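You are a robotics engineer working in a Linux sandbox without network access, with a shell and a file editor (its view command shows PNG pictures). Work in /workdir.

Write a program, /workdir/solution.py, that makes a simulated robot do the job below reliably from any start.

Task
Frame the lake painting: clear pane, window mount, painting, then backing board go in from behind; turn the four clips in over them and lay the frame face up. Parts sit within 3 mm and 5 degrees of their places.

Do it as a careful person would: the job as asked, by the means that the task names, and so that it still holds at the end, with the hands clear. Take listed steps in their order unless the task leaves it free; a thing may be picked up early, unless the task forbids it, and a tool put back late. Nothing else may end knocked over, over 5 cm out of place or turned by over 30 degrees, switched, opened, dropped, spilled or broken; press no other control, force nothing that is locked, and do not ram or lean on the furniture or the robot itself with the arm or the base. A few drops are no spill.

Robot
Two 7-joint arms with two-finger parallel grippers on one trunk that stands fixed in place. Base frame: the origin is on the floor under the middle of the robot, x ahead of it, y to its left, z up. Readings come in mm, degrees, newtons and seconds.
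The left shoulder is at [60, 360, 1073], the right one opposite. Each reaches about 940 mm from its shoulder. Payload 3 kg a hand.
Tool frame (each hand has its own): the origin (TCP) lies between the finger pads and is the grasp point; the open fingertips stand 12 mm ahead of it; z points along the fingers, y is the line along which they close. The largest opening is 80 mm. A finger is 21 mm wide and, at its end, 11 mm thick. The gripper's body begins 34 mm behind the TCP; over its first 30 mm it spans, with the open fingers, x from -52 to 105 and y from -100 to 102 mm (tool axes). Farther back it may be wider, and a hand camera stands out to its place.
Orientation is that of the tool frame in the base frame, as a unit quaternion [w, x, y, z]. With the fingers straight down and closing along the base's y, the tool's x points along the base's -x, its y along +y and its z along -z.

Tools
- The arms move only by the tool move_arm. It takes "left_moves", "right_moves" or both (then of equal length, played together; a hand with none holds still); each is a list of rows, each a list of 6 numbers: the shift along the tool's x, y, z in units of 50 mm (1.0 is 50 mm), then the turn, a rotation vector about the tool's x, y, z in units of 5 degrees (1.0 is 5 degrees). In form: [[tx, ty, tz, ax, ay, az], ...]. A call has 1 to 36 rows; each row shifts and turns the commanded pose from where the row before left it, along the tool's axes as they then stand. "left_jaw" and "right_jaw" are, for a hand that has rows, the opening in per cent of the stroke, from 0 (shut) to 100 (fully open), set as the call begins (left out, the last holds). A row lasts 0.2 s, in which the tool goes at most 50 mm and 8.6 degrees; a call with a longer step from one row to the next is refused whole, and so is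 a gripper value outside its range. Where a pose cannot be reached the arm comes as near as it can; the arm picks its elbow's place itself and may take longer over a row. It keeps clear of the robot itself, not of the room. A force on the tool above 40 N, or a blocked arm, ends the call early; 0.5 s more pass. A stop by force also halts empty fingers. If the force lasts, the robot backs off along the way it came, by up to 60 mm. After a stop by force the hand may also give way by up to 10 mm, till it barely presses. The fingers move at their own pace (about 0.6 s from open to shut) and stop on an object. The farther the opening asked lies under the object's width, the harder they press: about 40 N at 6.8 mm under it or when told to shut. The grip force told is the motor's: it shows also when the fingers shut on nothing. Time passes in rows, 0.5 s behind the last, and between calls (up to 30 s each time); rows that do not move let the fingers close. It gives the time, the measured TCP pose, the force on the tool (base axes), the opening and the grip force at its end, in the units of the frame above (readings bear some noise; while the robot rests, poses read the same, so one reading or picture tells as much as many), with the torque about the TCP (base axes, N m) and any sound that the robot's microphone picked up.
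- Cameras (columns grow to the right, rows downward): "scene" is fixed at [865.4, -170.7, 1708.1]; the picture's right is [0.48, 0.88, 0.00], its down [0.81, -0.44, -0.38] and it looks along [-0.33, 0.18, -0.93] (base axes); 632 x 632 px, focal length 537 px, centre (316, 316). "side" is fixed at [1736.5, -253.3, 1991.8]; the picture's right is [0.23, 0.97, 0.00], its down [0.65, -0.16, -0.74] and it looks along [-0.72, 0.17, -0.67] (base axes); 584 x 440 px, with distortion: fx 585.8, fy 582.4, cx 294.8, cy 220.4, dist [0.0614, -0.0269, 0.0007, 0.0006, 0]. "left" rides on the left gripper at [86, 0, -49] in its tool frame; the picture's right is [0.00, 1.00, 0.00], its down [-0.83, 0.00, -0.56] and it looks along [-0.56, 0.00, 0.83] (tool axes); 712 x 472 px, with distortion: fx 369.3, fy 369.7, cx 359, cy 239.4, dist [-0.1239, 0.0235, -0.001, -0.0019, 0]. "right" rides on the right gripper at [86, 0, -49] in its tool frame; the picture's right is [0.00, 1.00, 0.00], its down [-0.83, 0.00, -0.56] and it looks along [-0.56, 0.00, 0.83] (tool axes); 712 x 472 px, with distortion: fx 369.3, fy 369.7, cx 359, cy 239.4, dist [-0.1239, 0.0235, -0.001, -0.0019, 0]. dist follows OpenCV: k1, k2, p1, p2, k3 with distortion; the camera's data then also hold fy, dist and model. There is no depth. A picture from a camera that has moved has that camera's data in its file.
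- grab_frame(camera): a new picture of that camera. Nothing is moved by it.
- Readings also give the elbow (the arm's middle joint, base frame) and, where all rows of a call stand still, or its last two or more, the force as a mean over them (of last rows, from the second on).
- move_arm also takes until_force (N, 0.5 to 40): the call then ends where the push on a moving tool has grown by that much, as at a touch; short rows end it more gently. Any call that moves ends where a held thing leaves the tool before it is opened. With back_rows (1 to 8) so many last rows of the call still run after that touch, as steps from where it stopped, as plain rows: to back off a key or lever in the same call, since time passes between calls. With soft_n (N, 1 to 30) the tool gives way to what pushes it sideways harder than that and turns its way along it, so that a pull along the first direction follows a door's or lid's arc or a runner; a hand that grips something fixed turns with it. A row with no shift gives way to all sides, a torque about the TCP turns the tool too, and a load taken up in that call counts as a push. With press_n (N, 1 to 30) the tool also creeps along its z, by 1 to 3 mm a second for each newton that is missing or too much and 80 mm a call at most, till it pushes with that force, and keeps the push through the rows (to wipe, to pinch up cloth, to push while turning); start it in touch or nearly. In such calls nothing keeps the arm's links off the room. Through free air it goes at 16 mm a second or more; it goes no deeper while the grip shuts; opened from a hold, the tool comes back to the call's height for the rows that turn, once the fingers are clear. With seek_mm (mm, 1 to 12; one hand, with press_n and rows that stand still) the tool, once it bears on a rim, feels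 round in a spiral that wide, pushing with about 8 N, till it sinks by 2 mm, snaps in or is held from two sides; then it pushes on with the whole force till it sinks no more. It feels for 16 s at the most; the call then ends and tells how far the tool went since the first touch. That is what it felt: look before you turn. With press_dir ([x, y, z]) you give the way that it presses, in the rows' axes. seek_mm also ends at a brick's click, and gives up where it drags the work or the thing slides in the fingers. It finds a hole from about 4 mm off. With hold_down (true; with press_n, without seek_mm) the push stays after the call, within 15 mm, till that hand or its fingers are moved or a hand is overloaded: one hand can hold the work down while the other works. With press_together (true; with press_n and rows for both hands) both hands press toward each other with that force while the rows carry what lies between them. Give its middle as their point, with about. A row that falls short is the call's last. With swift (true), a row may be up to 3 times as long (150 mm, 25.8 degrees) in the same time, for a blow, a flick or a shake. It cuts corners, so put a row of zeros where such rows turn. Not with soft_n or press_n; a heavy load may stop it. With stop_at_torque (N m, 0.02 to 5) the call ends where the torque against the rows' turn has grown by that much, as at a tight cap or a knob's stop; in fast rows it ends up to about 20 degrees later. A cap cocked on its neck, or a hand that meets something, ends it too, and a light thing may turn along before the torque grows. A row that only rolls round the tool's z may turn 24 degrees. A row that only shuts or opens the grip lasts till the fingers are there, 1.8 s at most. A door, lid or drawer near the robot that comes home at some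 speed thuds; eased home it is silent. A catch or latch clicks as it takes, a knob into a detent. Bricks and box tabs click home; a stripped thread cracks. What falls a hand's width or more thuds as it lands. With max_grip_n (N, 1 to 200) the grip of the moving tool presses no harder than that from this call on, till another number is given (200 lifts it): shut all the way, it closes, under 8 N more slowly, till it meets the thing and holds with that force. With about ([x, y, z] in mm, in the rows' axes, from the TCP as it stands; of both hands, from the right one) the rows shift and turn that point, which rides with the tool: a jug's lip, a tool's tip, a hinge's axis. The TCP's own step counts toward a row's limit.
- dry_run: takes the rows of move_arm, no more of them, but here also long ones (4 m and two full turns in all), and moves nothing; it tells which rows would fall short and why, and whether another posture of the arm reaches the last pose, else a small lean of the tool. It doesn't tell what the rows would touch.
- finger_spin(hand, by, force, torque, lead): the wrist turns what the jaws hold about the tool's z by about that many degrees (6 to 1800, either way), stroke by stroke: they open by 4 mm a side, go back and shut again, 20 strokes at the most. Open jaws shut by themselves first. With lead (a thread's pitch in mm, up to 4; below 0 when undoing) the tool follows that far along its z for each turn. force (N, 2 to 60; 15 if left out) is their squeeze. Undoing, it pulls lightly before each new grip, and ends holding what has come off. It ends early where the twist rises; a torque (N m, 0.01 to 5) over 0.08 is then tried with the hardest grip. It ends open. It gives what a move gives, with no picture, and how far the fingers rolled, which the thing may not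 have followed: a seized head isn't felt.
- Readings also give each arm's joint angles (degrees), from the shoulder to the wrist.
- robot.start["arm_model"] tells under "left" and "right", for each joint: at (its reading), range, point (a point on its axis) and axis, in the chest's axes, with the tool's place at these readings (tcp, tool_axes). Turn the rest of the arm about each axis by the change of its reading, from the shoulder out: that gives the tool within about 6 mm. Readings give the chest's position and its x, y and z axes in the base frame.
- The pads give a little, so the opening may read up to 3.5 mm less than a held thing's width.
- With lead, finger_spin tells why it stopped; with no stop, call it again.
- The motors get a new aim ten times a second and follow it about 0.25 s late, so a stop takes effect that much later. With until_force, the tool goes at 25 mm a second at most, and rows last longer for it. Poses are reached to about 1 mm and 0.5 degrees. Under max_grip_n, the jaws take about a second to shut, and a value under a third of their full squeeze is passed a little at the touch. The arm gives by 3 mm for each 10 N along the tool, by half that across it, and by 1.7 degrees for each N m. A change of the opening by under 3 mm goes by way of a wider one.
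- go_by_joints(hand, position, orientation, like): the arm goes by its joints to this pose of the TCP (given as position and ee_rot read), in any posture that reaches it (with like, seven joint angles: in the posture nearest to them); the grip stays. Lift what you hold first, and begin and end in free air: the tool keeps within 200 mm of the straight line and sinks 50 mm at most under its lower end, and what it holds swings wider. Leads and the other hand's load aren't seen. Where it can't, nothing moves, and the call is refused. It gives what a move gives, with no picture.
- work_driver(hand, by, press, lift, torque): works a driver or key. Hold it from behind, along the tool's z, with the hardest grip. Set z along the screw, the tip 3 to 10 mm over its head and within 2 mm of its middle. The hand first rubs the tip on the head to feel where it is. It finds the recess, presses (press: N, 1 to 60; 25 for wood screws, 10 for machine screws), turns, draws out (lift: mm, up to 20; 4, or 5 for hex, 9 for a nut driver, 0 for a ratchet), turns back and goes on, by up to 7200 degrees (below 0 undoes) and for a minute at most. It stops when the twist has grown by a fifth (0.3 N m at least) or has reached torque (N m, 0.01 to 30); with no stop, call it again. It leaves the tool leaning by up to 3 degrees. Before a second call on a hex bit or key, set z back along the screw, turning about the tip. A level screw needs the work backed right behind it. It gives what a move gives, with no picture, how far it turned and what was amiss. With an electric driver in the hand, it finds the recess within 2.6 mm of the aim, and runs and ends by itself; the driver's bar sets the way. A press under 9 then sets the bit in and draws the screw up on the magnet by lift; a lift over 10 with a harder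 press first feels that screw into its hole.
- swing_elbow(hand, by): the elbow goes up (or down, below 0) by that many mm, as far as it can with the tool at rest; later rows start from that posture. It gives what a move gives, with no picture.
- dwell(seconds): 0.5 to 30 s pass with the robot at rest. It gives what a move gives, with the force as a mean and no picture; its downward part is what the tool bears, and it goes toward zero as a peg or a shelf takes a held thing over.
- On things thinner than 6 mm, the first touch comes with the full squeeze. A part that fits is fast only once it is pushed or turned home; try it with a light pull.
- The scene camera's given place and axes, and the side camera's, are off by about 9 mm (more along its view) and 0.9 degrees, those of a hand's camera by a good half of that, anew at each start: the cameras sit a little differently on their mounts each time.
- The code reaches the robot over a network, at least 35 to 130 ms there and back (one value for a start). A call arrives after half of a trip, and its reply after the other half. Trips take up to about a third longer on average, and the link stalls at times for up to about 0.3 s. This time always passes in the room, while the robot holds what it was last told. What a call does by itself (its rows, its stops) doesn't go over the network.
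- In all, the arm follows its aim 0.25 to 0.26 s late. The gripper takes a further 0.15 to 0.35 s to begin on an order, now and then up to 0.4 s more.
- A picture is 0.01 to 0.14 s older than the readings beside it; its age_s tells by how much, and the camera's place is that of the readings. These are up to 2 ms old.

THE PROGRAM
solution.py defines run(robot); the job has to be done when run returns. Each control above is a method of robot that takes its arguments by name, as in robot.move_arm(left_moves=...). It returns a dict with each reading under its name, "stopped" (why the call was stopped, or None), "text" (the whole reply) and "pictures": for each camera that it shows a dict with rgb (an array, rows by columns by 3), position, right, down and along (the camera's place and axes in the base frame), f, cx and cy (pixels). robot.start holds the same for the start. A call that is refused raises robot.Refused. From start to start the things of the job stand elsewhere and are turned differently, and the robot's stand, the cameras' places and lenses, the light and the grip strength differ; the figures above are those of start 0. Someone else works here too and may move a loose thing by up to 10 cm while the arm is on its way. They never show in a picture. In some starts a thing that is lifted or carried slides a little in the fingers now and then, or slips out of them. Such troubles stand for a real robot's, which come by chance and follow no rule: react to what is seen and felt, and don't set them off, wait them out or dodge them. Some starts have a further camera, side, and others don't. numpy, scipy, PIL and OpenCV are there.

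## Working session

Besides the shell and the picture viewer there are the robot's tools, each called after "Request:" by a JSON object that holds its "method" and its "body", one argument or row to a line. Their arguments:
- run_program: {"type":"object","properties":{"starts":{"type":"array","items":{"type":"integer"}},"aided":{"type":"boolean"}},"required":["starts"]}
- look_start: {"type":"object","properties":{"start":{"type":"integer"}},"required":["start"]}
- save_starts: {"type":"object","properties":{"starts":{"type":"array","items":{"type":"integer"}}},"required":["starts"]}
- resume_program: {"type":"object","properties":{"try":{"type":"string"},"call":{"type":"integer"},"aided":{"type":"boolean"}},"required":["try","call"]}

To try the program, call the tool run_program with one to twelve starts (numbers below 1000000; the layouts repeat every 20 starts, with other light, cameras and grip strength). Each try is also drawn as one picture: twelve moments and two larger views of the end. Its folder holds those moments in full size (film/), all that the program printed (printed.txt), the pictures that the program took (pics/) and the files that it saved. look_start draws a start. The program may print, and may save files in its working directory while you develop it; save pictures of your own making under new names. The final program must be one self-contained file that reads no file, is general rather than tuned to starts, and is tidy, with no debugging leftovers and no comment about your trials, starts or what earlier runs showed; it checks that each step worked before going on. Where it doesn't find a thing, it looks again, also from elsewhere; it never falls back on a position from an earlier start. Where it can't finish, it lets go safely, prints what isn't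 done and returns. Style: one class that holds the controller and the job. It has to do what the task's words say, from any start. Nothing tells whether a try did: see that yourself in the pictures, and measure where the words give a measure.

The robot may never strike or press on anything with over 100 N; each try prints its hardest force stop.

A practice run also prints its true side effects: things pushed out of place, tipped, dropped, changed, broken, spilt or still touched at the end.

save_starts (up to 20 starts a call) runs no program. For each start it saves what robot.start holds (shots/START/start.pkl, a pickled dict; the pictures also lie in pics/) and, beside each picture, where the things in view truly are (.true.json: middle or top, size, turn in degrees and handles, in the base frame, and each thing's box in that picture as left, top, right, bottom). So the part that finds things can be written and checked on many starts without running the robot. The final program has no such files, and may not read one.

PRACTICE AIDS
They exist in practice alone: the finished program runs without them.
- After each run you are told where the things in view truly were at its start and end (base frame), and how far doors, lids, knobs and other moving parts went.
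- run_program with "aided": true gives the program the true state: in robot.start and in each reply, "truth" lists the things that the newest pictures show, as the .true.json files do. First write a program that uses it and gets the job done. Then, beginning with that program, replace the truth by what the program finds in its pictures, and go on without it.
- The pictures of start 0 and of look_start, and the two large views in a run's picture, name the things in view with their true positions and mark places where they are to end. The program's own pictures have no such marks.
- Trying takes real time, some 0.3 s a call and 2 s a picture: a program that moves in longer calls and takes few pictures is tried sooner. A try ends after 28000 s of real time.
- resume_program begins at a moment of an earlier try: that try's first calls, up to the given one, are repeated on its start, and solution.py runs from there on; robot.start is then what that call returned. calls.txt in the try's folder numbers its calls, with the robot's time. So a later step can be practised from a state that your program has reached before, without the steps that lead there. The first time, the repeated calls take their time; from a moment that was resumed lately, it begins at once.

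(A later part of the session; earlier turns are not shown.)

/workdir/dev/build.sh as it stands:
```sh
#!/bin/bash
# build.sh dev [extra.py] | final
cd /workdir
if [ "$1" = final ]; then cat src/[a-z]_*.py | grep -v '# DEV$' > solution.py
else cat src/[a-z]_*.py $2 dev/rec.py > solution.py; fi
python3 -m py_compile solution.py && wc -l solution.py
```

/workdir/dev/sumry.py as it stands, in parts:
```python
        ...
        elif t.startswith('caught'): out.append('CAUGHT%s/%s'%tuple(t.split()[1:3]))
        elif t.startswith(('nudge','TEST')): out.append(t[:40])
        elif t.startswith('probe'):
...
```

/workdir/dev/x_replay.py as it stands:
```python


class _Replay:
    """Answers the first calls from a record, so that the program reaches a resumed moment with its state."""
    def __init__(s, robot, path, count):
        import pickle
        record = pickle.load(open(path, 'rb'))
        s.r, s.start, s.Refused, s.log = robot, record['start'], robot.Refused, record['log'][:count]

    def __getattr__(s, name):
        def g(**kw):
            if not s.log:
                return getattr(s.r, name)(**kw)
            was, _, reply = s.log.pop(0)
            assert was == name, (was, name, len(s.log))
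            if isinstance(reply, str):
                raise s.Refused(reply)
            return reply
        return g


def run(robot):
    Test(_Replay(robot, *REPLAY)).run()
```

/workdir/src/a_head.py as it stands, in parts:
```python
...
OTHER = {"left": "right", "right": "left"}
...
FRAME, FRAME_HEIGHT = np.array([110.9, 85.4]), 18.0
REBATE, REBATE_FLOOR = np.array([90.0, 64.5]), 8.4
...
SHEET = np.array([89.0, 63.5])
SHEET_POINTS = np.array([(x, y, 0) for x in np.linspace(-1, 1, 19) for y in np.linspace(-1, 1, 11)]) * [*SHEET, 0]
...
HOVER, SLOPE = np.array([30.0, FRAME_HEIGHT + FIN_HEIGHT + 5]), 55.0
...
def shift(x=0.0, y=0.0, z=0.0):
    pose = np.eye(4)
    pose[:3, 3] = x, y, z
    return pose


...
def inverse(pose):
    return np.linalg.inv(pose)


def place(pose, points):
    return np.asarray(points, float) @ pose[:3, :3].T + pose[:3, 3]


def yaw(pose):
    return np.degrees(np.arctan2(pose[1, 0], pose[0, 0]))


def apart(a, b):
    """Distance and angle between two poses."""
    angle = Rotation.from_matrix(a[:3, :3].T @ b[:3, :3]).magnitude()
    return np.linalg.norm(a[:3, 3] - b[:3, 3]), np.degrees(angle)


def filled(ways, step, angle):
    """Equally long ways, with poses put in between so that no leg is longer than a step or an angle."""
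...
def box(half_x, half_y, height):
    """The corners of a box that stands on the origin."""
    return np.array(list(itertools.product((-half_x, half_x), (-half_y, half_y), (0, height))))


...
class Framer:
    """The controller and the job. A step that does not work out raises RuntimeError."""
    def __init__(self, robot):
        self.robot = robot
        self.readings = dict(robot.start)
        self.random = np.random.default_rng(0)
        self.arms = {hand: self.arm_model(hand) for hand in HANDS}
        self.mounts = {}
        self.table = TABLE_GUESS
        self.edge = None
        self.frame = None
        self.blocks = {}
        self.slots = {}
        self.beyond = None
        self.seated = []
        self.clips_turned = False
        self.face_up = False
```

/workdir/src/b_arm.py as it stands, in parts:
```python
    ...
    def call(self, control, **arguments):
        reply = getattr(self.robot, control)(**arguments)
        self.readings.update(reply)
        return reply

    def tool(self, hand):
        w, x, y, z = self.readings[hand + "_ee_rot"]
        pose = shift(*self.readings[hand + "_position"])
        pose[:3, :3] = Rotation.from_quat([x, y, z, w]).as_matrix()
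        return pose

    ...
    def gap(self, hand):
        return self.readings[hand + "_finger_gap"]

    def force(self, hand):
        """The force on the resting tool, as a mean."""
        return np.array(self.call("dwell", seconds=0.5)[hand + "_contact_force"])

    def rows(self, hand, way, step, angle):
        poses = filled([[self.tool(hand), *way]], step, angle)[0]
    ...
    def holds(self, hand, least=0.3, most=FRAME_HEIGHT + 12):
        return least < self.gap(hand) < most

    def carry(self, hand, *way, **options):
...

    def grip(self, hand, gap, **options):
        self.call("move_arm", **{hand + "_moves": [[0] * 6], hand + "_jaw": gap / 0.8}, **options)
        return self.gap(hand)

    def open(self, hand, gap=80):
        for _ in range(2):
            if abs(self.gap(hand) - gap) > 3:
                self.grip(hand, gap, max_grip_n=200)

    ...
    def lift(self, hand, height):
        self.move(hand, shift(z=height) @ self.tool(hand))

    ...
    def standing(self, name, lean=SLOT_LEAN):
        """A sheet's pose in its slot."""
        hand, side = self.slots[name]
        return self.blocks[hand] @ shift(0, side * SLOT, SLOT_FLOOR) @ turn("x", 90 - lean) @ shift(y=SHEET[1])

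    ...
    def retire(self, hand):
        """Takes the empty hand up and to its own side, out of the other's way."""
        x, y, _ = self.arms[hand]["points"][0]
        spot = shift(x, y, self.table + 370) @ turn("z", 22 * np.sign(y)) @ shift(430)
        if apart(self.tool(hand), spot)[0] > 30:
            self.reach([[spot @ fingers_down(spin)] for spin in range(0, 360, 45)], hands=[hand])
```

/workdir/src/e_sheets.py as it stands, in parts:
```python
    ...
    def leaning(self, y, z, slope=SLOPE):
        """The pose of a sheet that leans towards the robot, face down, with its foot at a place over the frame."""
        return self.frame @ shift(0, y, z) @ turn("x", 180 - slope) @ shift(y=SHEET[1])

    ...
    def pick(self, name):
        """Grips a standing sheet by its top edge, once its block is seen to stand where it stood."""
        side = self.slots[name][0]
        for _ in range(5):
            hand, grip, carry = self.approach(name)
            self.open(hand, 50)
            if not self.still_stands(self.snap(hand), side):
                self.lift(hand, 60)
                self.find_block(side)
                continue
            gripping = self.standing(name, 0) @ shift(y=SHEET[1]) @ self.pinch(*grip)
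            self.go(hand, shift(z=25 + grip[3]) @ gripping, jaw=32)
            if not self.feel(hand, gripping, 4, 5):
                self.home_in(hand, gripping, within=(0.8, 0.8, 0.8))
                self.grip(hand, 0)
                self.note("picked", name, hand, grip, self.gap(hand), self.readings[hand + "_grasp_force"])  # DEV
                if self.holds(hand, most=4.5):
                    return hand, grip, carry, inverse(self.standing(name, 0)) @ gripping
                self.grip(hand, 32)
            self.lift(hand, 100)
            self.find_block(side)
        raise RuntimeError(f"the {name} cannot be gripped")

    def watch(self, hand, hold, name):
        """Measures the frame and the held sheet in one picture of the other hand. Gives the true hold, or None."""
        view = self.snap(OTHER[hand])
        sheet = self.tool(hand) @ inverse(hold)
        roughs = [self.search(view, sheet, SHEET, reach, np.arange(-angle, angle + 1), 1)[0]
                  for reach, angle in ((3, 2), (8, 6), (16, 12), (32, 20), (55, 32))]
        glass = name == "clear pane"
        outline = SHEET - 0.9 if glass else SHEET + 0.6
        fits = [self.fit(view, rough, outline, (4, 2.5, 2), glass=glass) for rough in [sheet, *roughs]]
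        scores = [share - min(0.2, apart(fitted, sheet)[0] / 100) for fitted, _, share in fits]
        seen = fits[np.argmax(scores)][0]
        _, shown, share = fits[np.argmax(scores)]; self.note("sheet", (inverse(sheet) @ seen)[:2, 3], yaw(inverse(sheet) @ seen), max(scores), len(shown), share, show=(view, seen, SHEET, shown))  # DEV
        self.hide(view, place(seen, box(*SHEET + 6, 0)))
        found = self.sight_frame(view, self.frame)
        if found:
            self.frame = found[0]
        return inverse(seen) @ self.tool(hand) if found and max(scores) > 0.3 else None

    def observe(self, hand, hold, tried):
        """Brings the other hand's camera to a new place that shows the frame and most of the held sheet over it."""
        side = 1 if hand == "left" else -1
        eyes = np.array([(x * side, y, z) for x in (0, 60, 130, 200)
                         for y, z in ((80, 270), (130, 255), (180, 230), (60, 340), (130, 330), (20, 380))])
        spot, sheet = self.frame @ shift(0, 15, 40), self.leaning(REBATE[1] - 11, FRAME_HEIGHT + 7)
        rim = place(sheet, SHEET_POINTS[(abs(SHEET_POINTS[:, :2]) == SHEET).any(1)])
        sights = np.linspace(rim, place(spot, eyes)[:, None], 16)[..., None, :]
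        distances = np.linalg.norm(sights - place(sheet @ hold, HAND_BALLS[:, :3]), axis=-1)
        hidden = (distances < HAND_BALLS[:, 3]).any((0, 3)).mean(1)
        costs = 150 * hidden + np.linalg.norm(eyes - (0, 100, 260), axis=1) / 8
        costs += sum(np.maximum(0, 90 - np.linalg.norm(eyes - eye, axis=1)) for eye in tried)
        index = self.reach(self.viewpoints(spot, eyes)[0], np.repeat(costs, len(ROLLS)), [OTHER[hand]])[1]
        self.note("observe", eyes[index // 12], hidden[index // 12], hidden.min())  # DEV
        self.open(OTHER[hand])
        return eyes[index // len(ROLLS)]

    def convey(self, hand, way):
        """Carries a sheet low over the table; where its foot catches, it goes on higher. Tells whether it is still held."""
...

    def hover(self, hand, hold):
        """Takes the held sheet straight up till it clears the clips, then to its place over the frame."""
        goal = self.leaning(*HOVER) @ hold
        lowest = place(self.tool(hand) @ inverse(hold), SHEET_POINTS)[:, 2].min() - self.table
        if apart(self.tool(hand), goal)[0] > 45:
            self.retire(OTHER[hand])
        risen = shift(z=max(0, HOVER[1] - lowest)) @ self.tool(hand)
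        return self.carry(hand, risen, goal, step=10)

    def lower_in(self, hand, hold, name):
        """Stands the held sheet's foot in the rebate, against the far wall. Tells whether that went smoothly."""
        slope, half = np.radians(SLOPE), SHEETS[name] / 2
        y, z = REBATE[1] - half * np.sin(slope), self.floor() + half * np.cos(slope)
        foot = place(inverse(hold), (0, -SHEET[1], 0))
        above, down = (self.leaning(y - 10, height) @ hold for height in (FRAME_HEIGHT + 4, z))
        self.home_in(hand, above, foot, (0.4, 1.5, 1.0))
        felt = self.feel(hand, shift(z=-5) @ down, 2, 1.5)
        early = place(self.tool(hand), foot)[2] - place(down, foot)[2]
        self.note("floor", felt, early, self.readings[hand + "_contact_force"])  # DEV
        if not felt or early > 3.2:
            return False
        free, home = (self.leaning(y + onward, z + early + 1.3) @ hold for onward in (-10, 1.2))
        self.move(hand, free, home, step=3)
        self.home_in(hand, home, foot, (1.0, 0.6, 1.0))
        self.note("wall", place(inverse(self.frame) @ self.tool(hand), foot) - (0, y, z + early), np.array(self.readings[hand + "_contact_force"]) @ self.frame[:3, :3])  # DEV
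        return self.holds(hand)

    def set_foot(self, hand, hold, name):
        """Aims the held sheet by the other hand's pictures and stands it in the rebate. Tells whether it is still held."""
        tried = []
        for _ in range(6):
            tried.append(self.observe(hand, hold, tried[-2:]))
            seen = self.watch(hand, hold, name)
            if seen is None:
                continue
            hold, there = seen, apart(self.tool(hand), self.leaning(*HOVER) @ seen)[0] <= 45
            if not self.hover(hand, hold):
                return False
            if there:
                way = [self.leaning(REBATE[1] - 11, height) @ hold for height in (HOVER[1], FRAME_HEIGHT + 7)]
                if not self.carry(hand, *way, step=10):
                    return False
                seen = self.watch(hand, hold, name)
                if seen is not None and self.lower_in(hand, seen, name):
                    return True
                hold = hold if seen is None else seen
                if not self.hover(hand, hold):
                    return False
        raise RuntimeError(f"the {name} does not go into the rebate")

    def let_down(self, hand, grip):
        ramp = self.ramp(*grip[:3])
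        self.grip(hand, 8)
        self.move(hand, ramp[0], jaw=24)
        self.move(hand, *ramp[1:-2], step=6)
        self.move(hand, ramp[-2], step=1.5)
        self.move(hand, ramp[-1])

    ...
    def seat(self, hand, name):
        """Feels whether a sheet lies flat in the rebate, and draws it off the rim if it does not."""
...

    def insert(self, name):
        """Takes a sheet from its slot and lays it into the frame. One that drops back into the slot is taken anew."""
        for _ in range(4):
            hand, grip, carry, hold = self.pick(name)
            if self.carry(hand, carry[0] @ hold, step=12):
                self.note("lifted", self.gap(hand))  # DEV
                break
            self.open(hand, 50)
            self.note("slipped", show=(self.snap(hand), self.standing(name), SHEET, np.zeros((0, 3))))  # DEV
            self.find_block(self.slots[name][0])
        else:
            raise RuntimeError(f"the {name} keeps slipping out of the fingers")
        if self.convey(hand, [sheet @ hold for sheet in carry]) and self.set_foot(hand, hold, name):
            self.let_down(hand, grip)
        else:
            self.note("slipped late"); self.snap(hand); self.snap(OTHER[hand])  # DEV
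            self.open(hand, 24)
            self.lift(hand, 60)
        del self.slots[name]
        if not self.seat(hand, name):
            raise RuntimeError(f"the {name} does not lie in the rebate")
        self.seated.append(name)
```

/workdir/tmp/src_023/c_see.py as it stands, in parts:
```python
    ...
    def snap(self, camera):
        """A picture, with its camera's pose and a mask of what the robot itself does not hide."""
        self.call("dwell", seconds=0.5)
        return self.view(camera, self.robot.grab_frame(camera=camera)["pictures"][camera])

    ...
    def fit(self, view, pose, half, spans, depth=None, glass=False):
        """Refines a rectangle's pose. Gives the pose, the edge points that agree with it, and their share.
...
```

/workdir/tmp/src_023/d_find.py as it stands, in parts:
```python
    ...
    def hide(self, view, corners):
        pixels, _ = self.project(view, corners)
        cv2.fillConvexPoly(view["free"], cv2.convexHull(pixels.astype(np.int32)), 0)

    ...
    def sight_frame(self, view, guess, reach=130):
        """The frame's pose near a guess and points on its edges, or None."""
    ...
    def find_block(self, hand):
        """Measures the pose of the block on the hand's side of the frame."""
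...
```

```bash
cd /workdir && tail -n 50 runs/026_start105/notes.txt | cut -c1-200 | grep -v "^ "; python3 - <<'E'
import pickle,numpy as np
r=pickle.load(open('runs/026_start105/rec.pkl','rb'))
for i,(n,kw,o) in enumerate(r['log'][:8],1):
    rows=kw.get('right_moves')
    print(i,n,len(rows) if rows else None,{k:v for k,v in kw.items() if 'moves' not in k and k not in('like','orientation','position')},o.get('clock'),o.get('right_position'),o.get('right_contact_force'),o.get('right_torque'),o.get('right_finger_gap'),o.get('stopped'))
E
```

```text
[0 t=120] stands [0. 0. 0. 0. 1. 1. 1. 1. 1. 1. 1. 1.] [1. 1. 1. 1. 1. 1. 1. 1. 1. 1. 1. 1.] #17
[0 t=126] picked clear pane right (-34, 0, 0, 25.0) 1.10 38.70
[0 t=127] lifted 0.90
[1]    stop move_arm: stopped in row 7 (right hand): the force on the tool changed by as much as was asked; the commanded pose now l
[1 t=140] caught 5 40 1.20
[3]    stop move_arm: stopped in row 2 (right hand): the held thing left the tool; the commanded pose is now the measured one
[3 t=143] caught 0 35 0.40
[5 t=162] reach 288 [('left', 177, 28), ('left', 168, 29), ('left', 177, 29), ('left', 170, 29), ('left', 171, 30)]
[7 t=168] observe [-130  180  230] 0.00 0.00
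[10 t=171] sheet [0.06 1.49] 0.25 0.28 10 0.29 #18
[10 t=171] frame left [583.36  26.22 776.83] -49.04 36 0.97 #19
[10 t=171] reach 288 [('left', 20, 32), ('left', 20, 33), ('left', 25, 35), ('left', 92, 38), ('left', 128, 39)]
[10 t=171] via left 10 102.99
[12 t=177] observe [  0 130 255] 0.16 0.00
[14 t=178] sheet [ 17.22 -22.23] -4.39 0.05 7 0.25 #20
[14 t=178] frame left [583.03  27.49 777.84] -48.98 20 0.91 #21
[14 t=178] reach 288 [('left', 127, 39), ('left', 128, 39), ('left', 128, 40), ('left', 126, 41), ('left', 126, 42)]
[15 t=182] observe [-60 130 330] 0.16 0.00
[17 t=183] sheet [-5.38 -1.16] -2.96 0.26 10 0.31 #22
[17 t=183] frame left [583.01  27.64 777.95] -49.08 26 1.00 #23
[17 t=183] reach 288 [('left', 177, 24), ('left', 177, 25), ('left', 171, 26), ('left', 171, 26), ('left', 171, 27)]
[17 t=183] via left 10 127.67
[19 t=189] observe [-130  180  230] 0.00 0.00
[21 t=190] sheet [-0.69  2.35] 1.00 0.39 13 0.42 #24
[21 t=190] frame left [583.06  26.54 776.76] -49.03 36 0.97 #25
[21 t=190] reach 8 [('left', 0, 8), ('left', 2, 8), ('left', 1, 9), ('left', 1, 10), ('left', 1, 10)]
[24 t=198] reach 288 [('left', 24, 20), ('left', 24, 21), ('left', 35, 21), ('left', 35, 22), ('left', 24, 22)]
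[26 t=204] observe [  0 180 230] 0.00 0.00
[28 t=205] sheet [ 0.29 -5.56] -1.49 0.30 12 0.35 #26
[28 t=205] frame left [582.82  27.23 777.76] -48.94 25 1.00 #27
[28 t=205] reach 288 [('left', 121, 39), ('left', 122, 41), ('left', 120, 41), ('left', 121, 42), ('left', 120, 43)]
[28 t=205] via left 10 225.79
[30 t=211] observe [-60 130 330] 0.16 0.00
[32 t=212] sheet [ -1.72 -53.08] 0.48 0.35 22 0.55 #28
[32 t=212] frame left [583.25  27.43 777.48] -49.06 36 1.00 #29
[32 t=212] reach 8 [('left', 0, 8), ('left', 7, 8), ('left', 6, 8), ('left', 7, 8), ('left', 5, 8)]
[35 t=220] Traceback (most recent call last):
RuntimeError: the clear pane does not go into the rebate

1 move_arm 36 {'until_force': 0.5} 140.5 [302.1, 163.1, 895.1] [0.3, 0.0, -0.4] [0.02, 0.05, -0.03] 1.2 stopped in row 7 (right hand): the force on the tool changed by as much as was asked; the commanded pose now lies on the row's line, as far along as the tool got
2 move_arm 4 {} 141.9 [301.6, 162.8, 927.6] [0.1, 0.5, 0.5] [-0.01, 0.03, 0.02] 0.9 None
3 move_arm 35 {'until_force': 0.5} 143.1 [301.8, 163.2, 927.2] [0.0, -0.3, 0.9] [0.03, -0.01, 0.0] 0.4 stopped in row 2 (right hand): the held thing left the tool; the commanded pose is now the measured one
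4 move_arm 4 {} 144.6 [302.1, 163.7, 960.4] [0.4, 0.6, 0.1] [0.0, 0.0, -0.01] 0.4 None
5 move_arm 35 {'until_force': 0.5} 162.3 [539.1, 36.2, 942.8] [0.1, -0.6, 0.4] [-0.01, 0.02, -0.02] 0.4 None
6 go_by_joints None {'hand': 'left'} 166.4 [539.3, 35.8, 942.6] [-0.8, 0.2, -0.3] [-0.03, -0.01, 0.01] 0.4 None
7 go_by_joints None {'hand': 'left'} 168.2 [539.4, 35.7, 942.7] [-1.0, 0.4, 0.5] [0.0, 0.03, -0.01] 0.4 None
8 move_arm None {'left_jaw': 100.0, 'max_grip_n': 200} 169.9 [539.3, 35.9, 942.6] [-0.2, -0.2, -0.1] [0.01, 0.0, -0.01] 0.4 None
```

View /workdir/runs/026_start105/film.png

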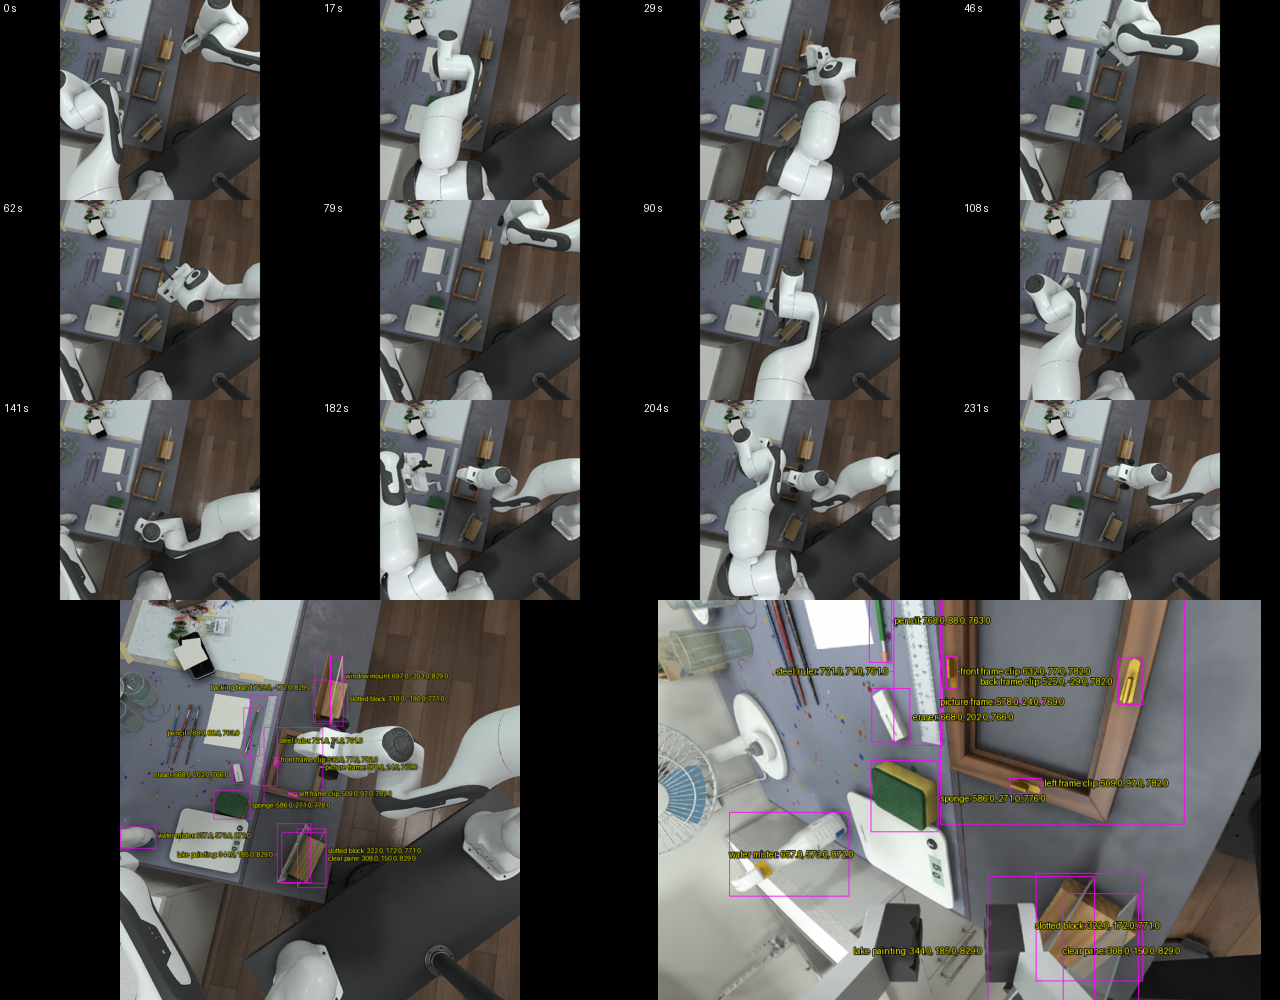

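```bash
cd /workdir && cat > tmp/t22.py <<'E'
import pickle,glob,collections,numpy as np
H=collections.Counter(); msgs=collections.Counter()
for d in sorted(glob.glob('runs/02[0-6]_*'))+sorted(glob.glob('runs/01[789]_*')):
    try: r=pickle.load(open(d+'/rec.pkl','rb'))
    except Exception: continue
    lo={}
    for i,(n,kw,o) in enumerate(r['log'],1):
        if isinstance(o,str) or 'left_finger_gap' not in o: continue
        if o.get('stopped') and 'left the tool' in o['stopped']: print(d,i,o['left_finger_gap'],o['right_finger_gap'],o['stopped'][:70])
        for h in('left','right'):
            g=o[h+'_finger_gap']
            if g<2 and o[h+'_grasp_force']>5: H[round(g,1)]+=1
print(sorted(H.items()))
E
python3 tmp/t22.py
cat > tmp/x.py <<'E'


def run(robot):
    Framer.arm_model = lambda s, h: None
    F = Framer(robot)
    def tell(tag):
        o = robot.grab_frame(camera="right")
        pane = [t for t in o.get("truth", []) if "pane" in str(t)]
        print(tag, F.readings["clock"], F.tool("right")[:3, 3].round(1), F.gap("right"), F.readings["right_contact_force"], F.readings.get("stopped"), [t.get("middle", t) for t in pane])
    tell("start")
    for k in range(5):
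        F.call("dwell", seconds=1.0); tell("rest")
    for k in range(5):
        F.lift("right", 8); tell("lift")
        F.call("dwell", seconds=1.0); tell("rest")
E
dev/build.sh dev tmp/x.py
```

```text
runs/020_start43 380 0.0 79.7 stopped in row 25 (left hand): the held thing left the tool; the comma
runs/020_start58 368 10.7 79.9 stopped in row 13 (left hand): the held thing left the tool; the comma
runs/026_start105 3 0.0 0.4 stopped in row 2 (right hand): the held thing left the tool; the comma
runs/017_start22 88 0.0 0.1 stopped in row 1 (left hand): the held thing left the tool; the comman
runs/019_start51 171 0.1 0.0 stopped in row 7 (left hand): the held thing left the tool; the comman
[(0.0, 3689), (0.1, 1306), (0.2, 553), (0.3, 159), (0.4, 79), (0.5, 4), (0.6, 16), (0.8, 98), (0.9, 126), (1.0, 246), (1.1, 314), (1.2, 401), (1.3, 472), (1.4, 612), (1.5, 388), (1.6, 144), (1.7, 123), (1.8, 15)]
1451 solution.py
```

Request:
{"method": "resume_program", "body": {
  "try": "024_start105",
  "call": 87,
  "aided": true
}}

```text
start 105: the program ran to its end; ended at 150 s after 31 calls; force stops 0; side effects: art pane is still touched; picture: runs/027_start105/film.png
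truly, at the start (base frame, mm): picture frame middle [583.0, 28.0, 769.0], turned -49.0 degrees; clear pane middle [311.0, 179.0, 829.0], turned -79.0 degrees; window mount middle [697.0, -203.0, 829.0], turned -47.0 degrees; lake painting middle [354.0, 187.0, 829.0], turned -79.0 degrees; backing board middle [729.0, -172.0, 829.0], turned -47.0 degrees; sponge middle [586.0, 271.0, 776.0]; kitchen scale tare button middle [508.0, 289.0, 779.0], slid to -0.0 (shut 0.0, open 2.0); kitchen scale middle [530.0, 389.0, 769.0], turned -45.0 degrees; water mister trigger middle [665.0, 603.0, 940.0], turned to -0.0 degrees (shut 0.0, open 20.0); eraser middle [668.0, 202.0, 766.0], turned -20.0 degrees; slotted block middle [710.0, -190.0, 771.0], turned -47.0 degrees; back frame clip middle [529.0, -24.0, 782.0], turned to 0.0 degrees (shut 0.0, open 90.0); water mister middle [657.0, 573.0, 872.0], turned -105.0 degrees; left frame clip middle [514.0, 101.0, 782.0], turned to 0.0 degrees (shut 0.0, open 90.0); right frame clip middle [652.0, -45.0, 782.0], turned to 0.0 degrees (shut 0.0, open 90.0); front frame clip middle [637.0, 81.0, 782.0], turned to 0.0 degrees (shut 0.0, open 90.0)
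truly, at the end (base frame, mm): picture frame middle [583.0, 28.0, 769.0], turned -49.0 degrees; clear pane middle [307.0, 184.0, 875.0], turned -79.0 degrees; window mount middle [697.0, -203.0, 829.0], turned -47.0 degrees; lake painting middle [354.0, 187.0, 829.0], turned -79.0 degrees; backing board middle [729.0, -172.0, 829.0], turned -47.0 degrees; slotted block middle [329.0, 183.0, 771.0], turned -79.0 degrees; kitchen scale tare button middle [508.0, 289.0, 779.0], slid to -0.0 (shut 0.0, open 2.0); left frame clip middle [514.0, 101.0, 782.0], turned to 0.0 degrees (shut 0.0, open 90.0); water mister trigger middle [665.0, 603.0, 940.0], turned to -0.0 degrees (shut 0.0, open 20.0); sponge middle [586.0, 271.0, 776.0]; kitchen scale middle [530.0, 389.0, 769.0], turned -45.0 degrees; water mister middle [657.0, 573.0, 872.0], turned -105.0 degrees; back frame clip middle [529.0, -24.0, 782.0], turned to 0.0 degrees (shut 0.0, open 90.0); front frame clip middle [637.0, 81.0, 782.0], turned to 0.0 degrees (shut 0.0, open 90.0); eraser middle [668.0, 202.0, 766.0], turned -20.0 degrees
truly, parts that move: kitchen scale tare button slides from 0 (shut) to 2 (open) mm: -0 at the start, -0 to -0 on the way, -0 at the end; water mister trigger turns from 0 (shut) to 20 (open) degrees: -0 at the start, -0 to -0 on the way, -0 at the end; back frame clip turns from 0 (shut) to 90 (open) degrees: 0 at the start, 0 to 0 on the way, 0 at the end; left frame clip turns from 0 (shut) to 90 (open) degrees: 0 at the start, 0 to 0 on the way, 0 at the end; right frame clip turns from 0 (shut) to 90 (open) degrees: 0 at the start, 0 to 0 on the way, 0 at the end; front frame clip turns from 0 (shut) to 90 (open) degrees: 0 at the start, 0 to 0 on the way, 0 at the end
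835.0], 'size': [178.0, 127.0, 2.0], 'yaw': -79.0, 'tilt': 90, 'foot_top_z': [765.0, 905.0]}]
rest 133.9 [300.9 212.  894.3] 1.5 [0.5, 0.3, 0.8] None [{'name': 'clear pane', 'centre': [306.0, 184.0, 835.0], 'size': [178.0, 127.0, 2.0], 'yaw': -79.0, 'tilt': 90, 'foot_top_z': [765.0, 905.0]}]
rest 135.7 [300.9 212.  894.2] 1.5 [-0.7, -0.2, 0.7] None [{'name': 'clear pane', 'centre': [306.0, 184.0, 835.0], 'size': [178.0, 127.0, 2.0], 'yaw': -79.0, 'tilt': 90, 'foot_top_z': [765.0, 905.0]}]
lift 136.7 [301.4 212.4 902.4] 1.5 [0.2, 0.4, 0.1] None [{'name': 'clear pane', 'centre': [307.0, 185.0, 843.0], 'size': [178.0, 127.0, 2.0], 'yaw': -79.0, 'tilt': 90, 'foot_top_z': [773.0, 913.0]}]
rest 138.5 [301.5 212.5 902.4] 1.5 [-0.5, -0.6, -1.3] None [{'name': 'clear pane', 'centre': [307.0, 185.0, 843.0], 'size': [178.0, 127.0, 2.0], 'yaw': -79.0, 'tilt': 90, 'foot_top_z': [773.0, 913.0]}]
lift 139.4 [301.3 212.3 909.9] 1.5 [-0.1, 0.2, -0.3] None [{'name': 'clear pane', 'centre': [307.0, 185.0, 851.0], 'size': [178.0, 127.0, 2.0], 'yaw': -79.0, 'tilt': 90, 'foot_top_z': [780.0, 921.0]}]
rest 141.2 [301.3 212.2 909.9] 1.5 [-0.3, 0.4, 0.2] None [{'name': 'clear pane', 'centre': [307.0, 185.0, 851.0], 'size': [178.0, 127.0, 2.0], 'yaw': -79.0, 'tilt': 90, 'foot_top_z': [780.0, 921.0]}]
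lift 142.2 [301.2 212.4 918.3] 1.5 [0.5, 0.3, -1.8] None [{'name': 'clear pane', 'centre': [307.0, 184.0, 859.0], 'size': [178.0, 127.0, 2.0], 'yaw': -79.0, 'tilt': 90, 'foot_top_z': [788.0, 929.0]}]
rest 144.0 [301.2 212.4 918.1] 1.5 [-0.3, 0.3, -0.4] None [{'name': 'clear pane', 'centre': [307.0, 184.0, 859.0], 'size': [178.0, 127.0, 2.0], 'yaw': -79.0, 'tilt': 90, 'foot_top_z': [788.0, 929.0]}]
lift 144.9 [301.2 212.5 926.7] 1.5 [0.0, 0.8, -1.0] None [{'name': 'clear pane', 'centre': [307.0, 185.0, 867.0], 'size': [178.0, 127.0, 2.0], 'yaw': -79.0, 'tilt': 90, 'foot_top_z': [797.0, 938.0]}]
rest 146.7 [301.1 212.4 926.4] 1.5 [-0.2, -0.2, 0.5] None [{'name': 'clear pane', 'centre': [307.0, 185.0, 867.0], 'size': [178.0, 127.0, 2.0], 'yaw': -79.0, 'tilt': 90, 'foot_top_z': [797.0, 937.0]}]
lift 147.7 [301.1 212.3 934.5] 1.5 [-0.1, 0.3, -0.8] None [{'name': 'clear pane', 'centre': [307.0, 184.0, 875.0], 'size': [178.0, 127.0, 2.0], 'yaw': -79.0, 'tilt': 90, 'foot_top_z': [805.0, 945.0]}]
rest 149.4 [301.1 212.4 934.5] 1.5 [-0.1, -0.7, 0.4] None [{'name': 'clear pane', 'centre': [307.0, 184.0, 875.0], 'size': [178.0, 127.0, 2.0], 'yaw': -79.0, 'tilt': 90, 'foot_top_z': [805.0, 945.0]}]
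```

```bash
cd /workdir && cat > tmp/t22.py <<'E'
import pickle,glob,collections,numpy as np
for d in sorted(glob.glob('runs/02[0-6]_*'))+sorted(glob.glob('runs/01[789]_*')):
    try: r=pickle.load(open(d+'/rec.pkl','rb'))
    except Exception: continue
    L=[(i,n,o) for i,(n,kw,o) in enumerate(r['log'],1) if not isinstance(o,str) and 'left_finger_gap' in o]
    for h in('left','right'):
        last=-9
        for k,(i,n,o) in enumerate(L):
            g=o[h+'_finger_gap']
            if 0.45<g<0.75 and o[h+'_grasp_force']>5 and k>last+12:
                last=k; print(d,h,i,[(x[2][h+'_finger_gap']) for x in L[max(0,k-5):k+18]], o[h+'_grasp_force'])
r=pickle.load(open('runs/024_start114/rec.pkl','rb'))
print([(n[0],o['left_finger_gap']) for n,kw,o in r['log'][78:125] if 'left_finger_gap' in o])
E
python3 tmp/t22.py
```

```text
runs/018_start31 left 177 [49.9, 32.2, 32.2, 0.9, 0.4, 0.5, 0.5, 0.5, 0.5, 20.7, 20.7, 20.7, 20.7] 44.0
runs/019_start43 left 176 [32.3, 32.3, 32.3, 1.1, 1.0, 0.6, 0.6, 0.6, 0.6, 0.6, 0.6, 0.6, 0.6, 0.6, 0.6, 0.6, 0.6, 0.6, 0.6, 0.6, 0.6, 20.8, 20.8] 43.1
runs/019_start43 left 193 [0.6, 0.6, 0.6, 0.6, 0.6, 0.6, 0.6, 0.6, 20.8, 20.8, 20.8, 20.8] 43.2
[('m', 50.9), ('d', 50.9), ('m', 32.5), ('m', 32.5), ('m', 32.5), ('m', 1.5), ('m', 1.5), ('m', 1.5), ('m', 1.5), ('m', 1.5), ('g', 1.5), ('g', 1.5), ('g', 1.5), ('d', 1.5), ('m', 1.5), ('d', 1.5), ('m', 1.5), ('m', 1.5), ('m', 1.5), ('m', 1.5), ('m', 1.5), ('m', 9.1), ('m', 23.8), ('m', 23.9), ('m', 24.1), ('m', 24.1), ('g', 24.1), ('g', 24.1), ('g', 24.1), ('g', 24.1), ('m', 0.0), ('m', 0.0), ('m', 0.0), ('g', 0.0), ('m', 0.0), ('m', 0.0), ('m', 0.0), ('g', 0.0), ('g', 0.0), ('g', 0.0), ('g', 0.0), ('g', 0.0)]
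```

```bash
cd /workdir && tail -n 32 runs/019_start43/notes.txt | grep -v "^ \|reach" | cut -c1-170; echo; tail -n 30 runs/018_start31/notes.txt | grep -v "^ \|reach"| cut -c1-170
```

```text
[156 t=222] probe right 0.00 [-0.1, 0.3, 0.6]
[162]    stop move_arm: stopped in row 11 (right hand): the force on the tool changed by as much as was asked; the commanded pose now 
[162 t=231] probe right 0.10 [0.0, -0.7, 0.9]
[170 t=241] stands [0. 0. 0. 0. 1. 1. 1. 1. 1. 1. 1. 1.] [1. 1. 1. 1. 1. 1. 1. 1. 1. 1. 1. 1.] #27
[174 t=246] picked painting left (34, 0, 180) 1.10 42.60
[175 t=248] lifted 1.00
[182 t=260] sheet [ 11.33 -21.45] 10.10 0.36 18 0.60 #28
[182 t=260] frame right [577.63 -62.11 777.9 ] -38.91 34 1.00 #29
[185 t=262] sheet [ 11.14 -21.53] 9.93 0.16 13 0.41 #30
[185 t=262] frame right [577.6  -62.08 777.9 ] -38.94 35 1.00 #31
[188 t=265] sheet [ 11.64 -21.39] 10.11 0.34 17 0.59 #32
[188 t=265] frame right [577.63 -62.13 777.9 ] -38.91 35 1.00 #33
[191 t=268] sheet [ 11.6  -21.25] 10.07 0.36 18 0.60 #34
[191 t=268] frame right [577.66 -62.14 777.9 ] -38.93 33 1.00 #35
[194 t=270] sheet [ 11.46 -21.86] 10.11 0.29 16 0.53 #36
[194 t=270] frame right [577.63 -62.08 777.9 ] -38.93 33 1.00 #37
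[195 t=272] Traceback (most recent call last):
RuntimeError: the painting does not go into the rebate

[196]    stop move_arm: stopped in row 8 (left hand): the force on the tool changed by as much as was asked; the commanded pose now li

[131 t=181] lifted 0.90 None
[137 t=192] frame left [515.11 -45.58 778.  ] -38.22 23 1.00 #23
[137 t=192] sheet [ 0.64 -0.62] 0.18 0.87 36 1.00 #24
[140 t=195] frame left [515.08 -45.56 778.  ] -38.22 21 1.00 #25
[140 t=195] sheet [-0.08  0.09] 0.10 0.83 34 1.00 #26
[159]    stop move_arm: stopped in row 12 (right hand): the force on the tool changed by as much as was asked; the commanded pose now 
[159 t=224] probe right 0.00 [0.5, 0.4, 0.0]
[164]    stop move_arm: stopped in row 12 (right hand): the force on the tool changed by as much as was asked; the commanded pose now 
[164 t=231] probe right -0.20 [-0.3, -0.9, 0.1]
[172 t=242] stands [0. 0. 0. 0. 1. 1. 1. 1. 1. 1. 1. 1.] [1. 1. 1. 1. 1. 1. 1. 1. 1. 1. 1. 1.] #27
[175 t=247] picked painting left (34, 0, 180) 0.90 43.90
[176 t=248] lifted 0.40 None
[179 t=253] Traceback (most recent call last):
RuntimeError: the left hand did not get where it was sent (None)

[180]    stop move_arm: stopped in row 2 (left hand): the force on the tool changed by as much as was asked; the commanded pose now li
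```

```bash
cd /workdir && grep -h "] sheet" runs/02[1245]_*/notes.txt | sed 's/.*\] \+\(-\?[0-9.]\+ [0-9.-]\+ [0-9]\+ [0-9.]\+\) #.*/\1/' | awk '{print $4, $2, $3}' | sort -n | head -14; grep -h "] sheet" runs/02[1245]_*/notes.txt | wc -l
```

```text
0.66 0.65 21
0.67 0.65 20
0.67 0.66 20
0.70 0.69 21
0.70 0.69 23
0.71 0.70 22
0.72 0.71 23
0.73 0.72 24
0.74 0.74 23
0.78 0.61 18
0.78 0.74 25
0.81 0.80 25
0.82 0.82 14
0.83 0.82 19
231
```

```bash
cd /workdir && python3 - <<'E'
p='src/b_arm.py'; s=open(p).read()
s=s.replace('''        self.readings.update(reply)
        return reply
''','''        self.readings.update(reply)
        self.dropped |= "left the tool" in (reply["stopped"] or "")
        return reply
''')
s=s.replace('''        return least < self.gap(hand) < most
''','''        return least < self.gap(hand) < most and not self.dropped
''')
s=s.replace('''    def grip(self, hand, gap, **options):
        self.call("move_arm", **{hand + "_moves": [[0] * 6], hand + "_jaw": gap / 0.8}, **options)
        return self.gap(hand)
''','''    def grip(self, hand, gap, **options):
        self.call("move_arm", **{hand + "_moves": [[0] * 6], hand + "_jaw": gap / 0.8}, **options)
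        self.dropped = False
''')
s=s.replace('''    def force(self, hand):
        """The force on the resting tool, as a mean."""
        return np.array(self.call("dwell", seconds=0.5)[hand + "_contact_force"])

''','')
open(p,'w').write(s)
p='src/a_head.py'; s=open(p).read()
s=s.replace('''        self.seated = []
''','''        self.dropped = False
        self.seated = []
''')
open(p,'w').write(s)
p='src/e_sheets.py'; s=open(p).read()
old=s[s.index('        scores = [share - min(0.2'):s.index('    def observe')]
new='''        seen, shown, share = max(fits, key=lambda fit: fit[2] - min(0.2, apart(fit[0], sheet)[0] / 100))  # DEV
        self.note("sheet", (inverse(sheet) @ seen)[:2, 3], yaw(inverse(sheet) @ seen), share, len(shown), share, show=(view, seen, SHEET, shown))  # DEV
        seen, _, share = max(fits, key=lambda fit: fit[2] - min(0.2, apart(fit[0], sheet)[0] / 100))
        self.hide(view, place(seen, box(*SHEET + 6, 0)))
        found = self.sight_frame(view, self.frame)
        if found:
            self.frame = found[0]
        return inverse(seen) @ self.tool(hand) if found and share > 0.58 else None

'''
s=s.replace(old,new)
old=s[s.index('    def hover'):s.index('    def lower_in')]
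new='''    def hover(self, hand, hold):
        """Takes the held sheet straight up till it clears the clips, then to its place over the frame."""
        lowest = place(self.tool(hand) @ inverse(hold), SHEET_POINTS)[:, 2].min() - self.table
        risen = shift(z=max(0, HOVER[1] - lowest)) @ self.tool(hand)
        return self.carry(hand, risen, self.leaning(*HOVER) @ hold, step=10)

'''
s=s.replace(old,new)
old=s[s.index('    def set_foot'):s.index('    def let_down')]
new='''    def set_foot(self, hand, hold, name):
        """Aims the held sheet by the other hand's pictures and stands it in the rebate. Tells whether it is still held."""
        tried = []
        for _ in range(7):
            tried.append(self.observe(hand, hold, tried[-2:]))
            seen = self.watch(hand, hold, name)
            if seen is None:
                continue
            hold = seen
            if apart(self.tool(hand), self.leaning(*HOVER) @ hold)[0] > 30:
                self.retire(OTHER[hand])
            elif self.hover(hand, hold) and self.carry(hand, *[
                    self.leaning(REBATE[1] - 11, height) @ hold for height in (HOVER[1], FRAME_HEIGHT + 7)], step=10):
                seen = self.watch(hand, hold, name)
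                if seen is not None and self.lower_in(hand, seen, name):
                    return True
                hold = hold if seen is None else seen
            if not (self.holds(hand) and self.hover(hand, hold)):
                return False
        if not self.holds(hand, least=0.7):
            return False
        raise RuntimeError(f"the {name} does not go into the rebate")

'''
s=s.replace(old,new)
old=s[s.index('    def insert'):]
new='''    def insert(self, name):
        """Takes a sheet from its slot and lays it into the frame. One that slips is sought there and in its slot."""
        slot = self.slots[name]
        for _ in range(4):
            hand, grip, carry, hold = self.pick(name)
            if (self.carry(hand, carry[0] @ hold, step=12) and self.convey(hand, [sheet @ hold for sheet in carry[1:]])
                    and self.set_foot(hand, hold, name)):
                self.let_down(hand, grip)
            else:
                self.note("slipped", show=(self.snap(hand), self.standing(name), SHEET, np.zeros((0, 3)))); self.snap("scene")  # DEV
                self.open(hand, 24)
                self.lift(hand, 70)
            del self.slots[name]
            if np.linalg.norm(place(inverse(self.frame), self.tool(hand)[:3, 3])[:2]) < 170 and self.seat(hand, name):
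                self.seated.append(name)
                return
            self.slots[name] = slot
            self.find_block(slot[0])
        raise RuntimeError(f"the {name} keeps slipping out of the fingers")

'''
s=s.replace(old,new)
s=s.replace('raise RuntimeError(f"the {name} cannot be gripped")','raise RuntimeError(f"the {name} is not to be had from its slot")')
open(p,'w').write(s)
E
grep -n "self.grip(" src/*.py | grep -v "^src/b_arm" | cut -c1-140; grep -n "self.force(" src/*.py
cat > tmp/x.py <<'E'

REPLAY = ('/workdir/runs/024_start105/rec.pkl', 87)
class Test(Framer):
    def insert(self, name):
        super().insert(name)
        raise RuntimeError("enough")
E
cat dev/x_replay.py >> tmp/x.py; dev/build.sh dev tmp/x.py
```

```text
src/e_sheets.py:101:                self.grip(hand, 0)
src/e_sheets.py:105:                self.grip(hand, 32)
src/e_sheets.py:207:        self.grip(hand, 8)
src/f_clips.py:47:            self.grip(hand, 0, max_grip_n=14)
src/f_clips.py:51:            self.grip(hand, 13, max_grip_n=200)
src/g_flip.py:102:        self.grip(hand, 0)
src/h_run.py:13:            self.grip(hand, self.gap(hand) + 20)
1458 solution.py
```

Request:
{"method": "resume_program", "body": {
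  "try": "024_start105",
  "call": 87
}}

```text
start 105: the program ran to its end; ended at 226 s after 41 calls; force stops 0; side effects: none; picture: runs/028_start105/film.png
truly, at the start (base frame, mm): picture frame middle [583.0, 28.0, 769.0], turned -49.0 degrees; clear pane middle [311.0, 179.0, 829.0], turned -79.0 degrees; window mount middle [697.0, -203.0, 829.0], turned -47.0 degrees; lake painting middle [354.0, 187.0, 829.0], turned -79.0 degrees; backing board middle [729.0, -172.0, 829.0], turned -47.0 degrees; sponge middle [586.0, 271.0, 776.0]; kitchen scale tare button middle [508.0, 289.0, 779.0], slid to -0.0 (shut 0.0, open 2.0); kitchen scale middle [530.0, 389.0, 769.0], turned -45.0 degrees; water mister trigger middle [665.0, 603.0, 940.0], turned to -0.0 degrees (shut 0.0, open 20.0); eraser middle [668.0, 202.0, 766.0], turned -20.0 degrees; slotted block middle [710.0, -190.0, 771.0], turned -47.0 degrees; back frame clip middle [529.0, -24.0, 782.0], turned to 0.0 degrees (shut 0.0, open 90.0); water mister middle [657.0, 573.0, 872.0], turned -105.0 degrees; left frame clip middle [514.0, 101.0, 782.0], turned to 0.0 degrees (shut 0.0, open 90.0); right frame clip middle [652.0, -45.0, 782.0], turned to 0.0 degrees (shut 0.0, open 90.0); front frame clip middle [637.0, 81.0, 782.0], turned to 0.0 degrees (shut 0.0, open 90.0)
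truly, at the end (base frame, mm): 
truly, parts that move: kitchen scale tare button slides from 0 (shut) to 2 (open) mm: -0 at the start, -0 to -0 on the way, -0 at the end; water mister trigger turns from 0 (shut) to 20 (open) degrees: -0 at the start, -0 to -0 on the way, -0 at the end; back frame clip turns from 0 (shut) to 90 (open) degrees: 0 at the start, 0 to 0 on the way, 0 at the end; left frame clip turns from 0 (shut) to 90 (open) degrees: 0 at the start, 0 to 0 on the way, 0 at the end; right frame clip turns from 0 (shut) to 90 (open) degrees: 0 at the start, 0 to 0 on the way, 0 at the end; front frame clip turns from 0 (shut) to 90 (open) degrees: 0 at the start, 0 to 0 on the way, 0 at the end
Stopped: enough.
Not done: the window mount is not in the frame; the painting is not in the frame; the backing board is not in the frame; the clips are not all turned in; the frame does not lie face up.
```

```bash
cd /workdir; tail -n 42 runs/028_start105/notes.txt | cut -c1-160 | grep -v "^ \|reach"
```

```text
[0 t=95] front left #16
[0 t=95] likeness left -1 [1.09 0.97 0.84] [0.96 1.   0.97] 0.41 0.03 0.00
[0 t=95] likeness left 1 [1.99 1.87 1.71] [1.08 1.36 1.56] 1.00 0.69 0.00
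[0 t=95] slots {'clear pane': ('left', -1), 'window mount': ('right', -1), 'painting': ('left', 1), 'backing board': ('right', 1)}
[0 t=95] via left 10 339.02
[0 t=104] probe left -1.33 [-0.6, 0.0, 0.5]
[0 t=105] adjust left [ 0.36  2.98 -4.86  0.16  0.44  0.07 -0.02  0.01 -0.01 -0.   -0.05] [583.27  27.97 759.79] -48.99 [0.1  0.19]
[0 t=105] adjust right [ 4.76  1.02  1.88 -0.22 -0.73  0.17  0.11  0.18  0.01  0.06  0.15] [582.61  28.02 759.81] -49.02 [0.16 0.34]
[0 t=120] stands [0. 0. 0. 0. 1. 1. 1. 1. 1. 1. 1. 1.] [1. 1. 1. 1. 1. 1. 1. 1. 1. 1. 1. 1.] #17
[0 t=126] picked clear pane right (-34, 0, 0, 25.0) 1.10 38.70
[1]    stop move_arm: stopped in row 1 (right hand): the force on the tool changed by as much as was asked; the commanded pose now l
[1 t=138] caught 0 39 1.20
[6 t=165] observe [-60 180 230] 0.00 0.00
[9 t=168] sheet [ -4.52 -21.22] -4.33 1.00 35 1.00 #18
[9 t=168] frame left [582.81  27.08 777.82] -48.99 23 1.00 #19
[13 t=174] sheet [-0.14  0.01] 0.06 1.00 37 1.00 #20
[13 t=174] frame left [582.83  27.13 777.94] -48.98 25 1.00 #21
[15]    stop move_arm: stopped in row 11 (right hand): the force on the tool changed by as much as was asked; the commanded pose now 
[15 t=179] floor True -0.79 [0.3, -0.2, 0.3]
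[16 t=181] wall [-0.87  1.11  1.88] [ 1.12 -0.84 -0.2 ]
[23 t=195] via right 10 102.68
[29]    stop move_arm: stopped in row 12 (right hand): the force on the tool changed by as much as was asked; the commanded pose now 
[29 t=205] probe right 0.10 [0.0, -0.8, -0.1]
[30 t=206] via right 10 166.85
[38]    stop move_arm: stopped in row 11 (right hand): the force on the tool changed by as much as was asked; the commanded pose now 
[38 t=221] probe right 0.10 [0.0, -0.8, 1.1]
[39 t=222] Traceback (most recent call last):
RuntimeError: enough
```

```bash
cd /workdir && cat > dev/x_slip.py <<'E'


class Test(Framer):
    """Loosens the grip for a moment somewhere on each sheet's first carry."""
    def __init__(self, robot):
        super().__init__(robot)
        self.dice = np.random.default_rng(int(abs(robot.start["left_position"][0] * 10)))
        self.loosened = set()

    def pick(self, name):
        self.name = name
        return super().pick(name)

    def convey(self, hand, way):
        if self.name in self.loosened:
            return super().convey(hand, way)
        self.loosened.add(self.name)
        poses = filled([[self.tool(hand), *way]], 20, 4)[0][1:]
        k = int(self.dice.integers(1, len(poses)))
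        if not super().convey(hand, list(poses[:k])):
            return False
        self.grip(hand, 4.6)
        self.grip(hand, 0)
        self.note("TEST loosened", k, len(poses), self.gap(hand), place(inverse(self.frame), self.tool(hand)[:3, 3]))
        return self.holds(hand) and super().convey(hand, list(poses[k:]))

    def find_berth(self):
        raise RuntimeError("enough")


def run(robot):
    Test(robot).run()
E
sed -i "s/out.append(t\[:40\])/out.append(t[:52])/" dev/sumry.py; dev/build.sh dev dev/x_slip.py
```

```text
1461 solution.py
```

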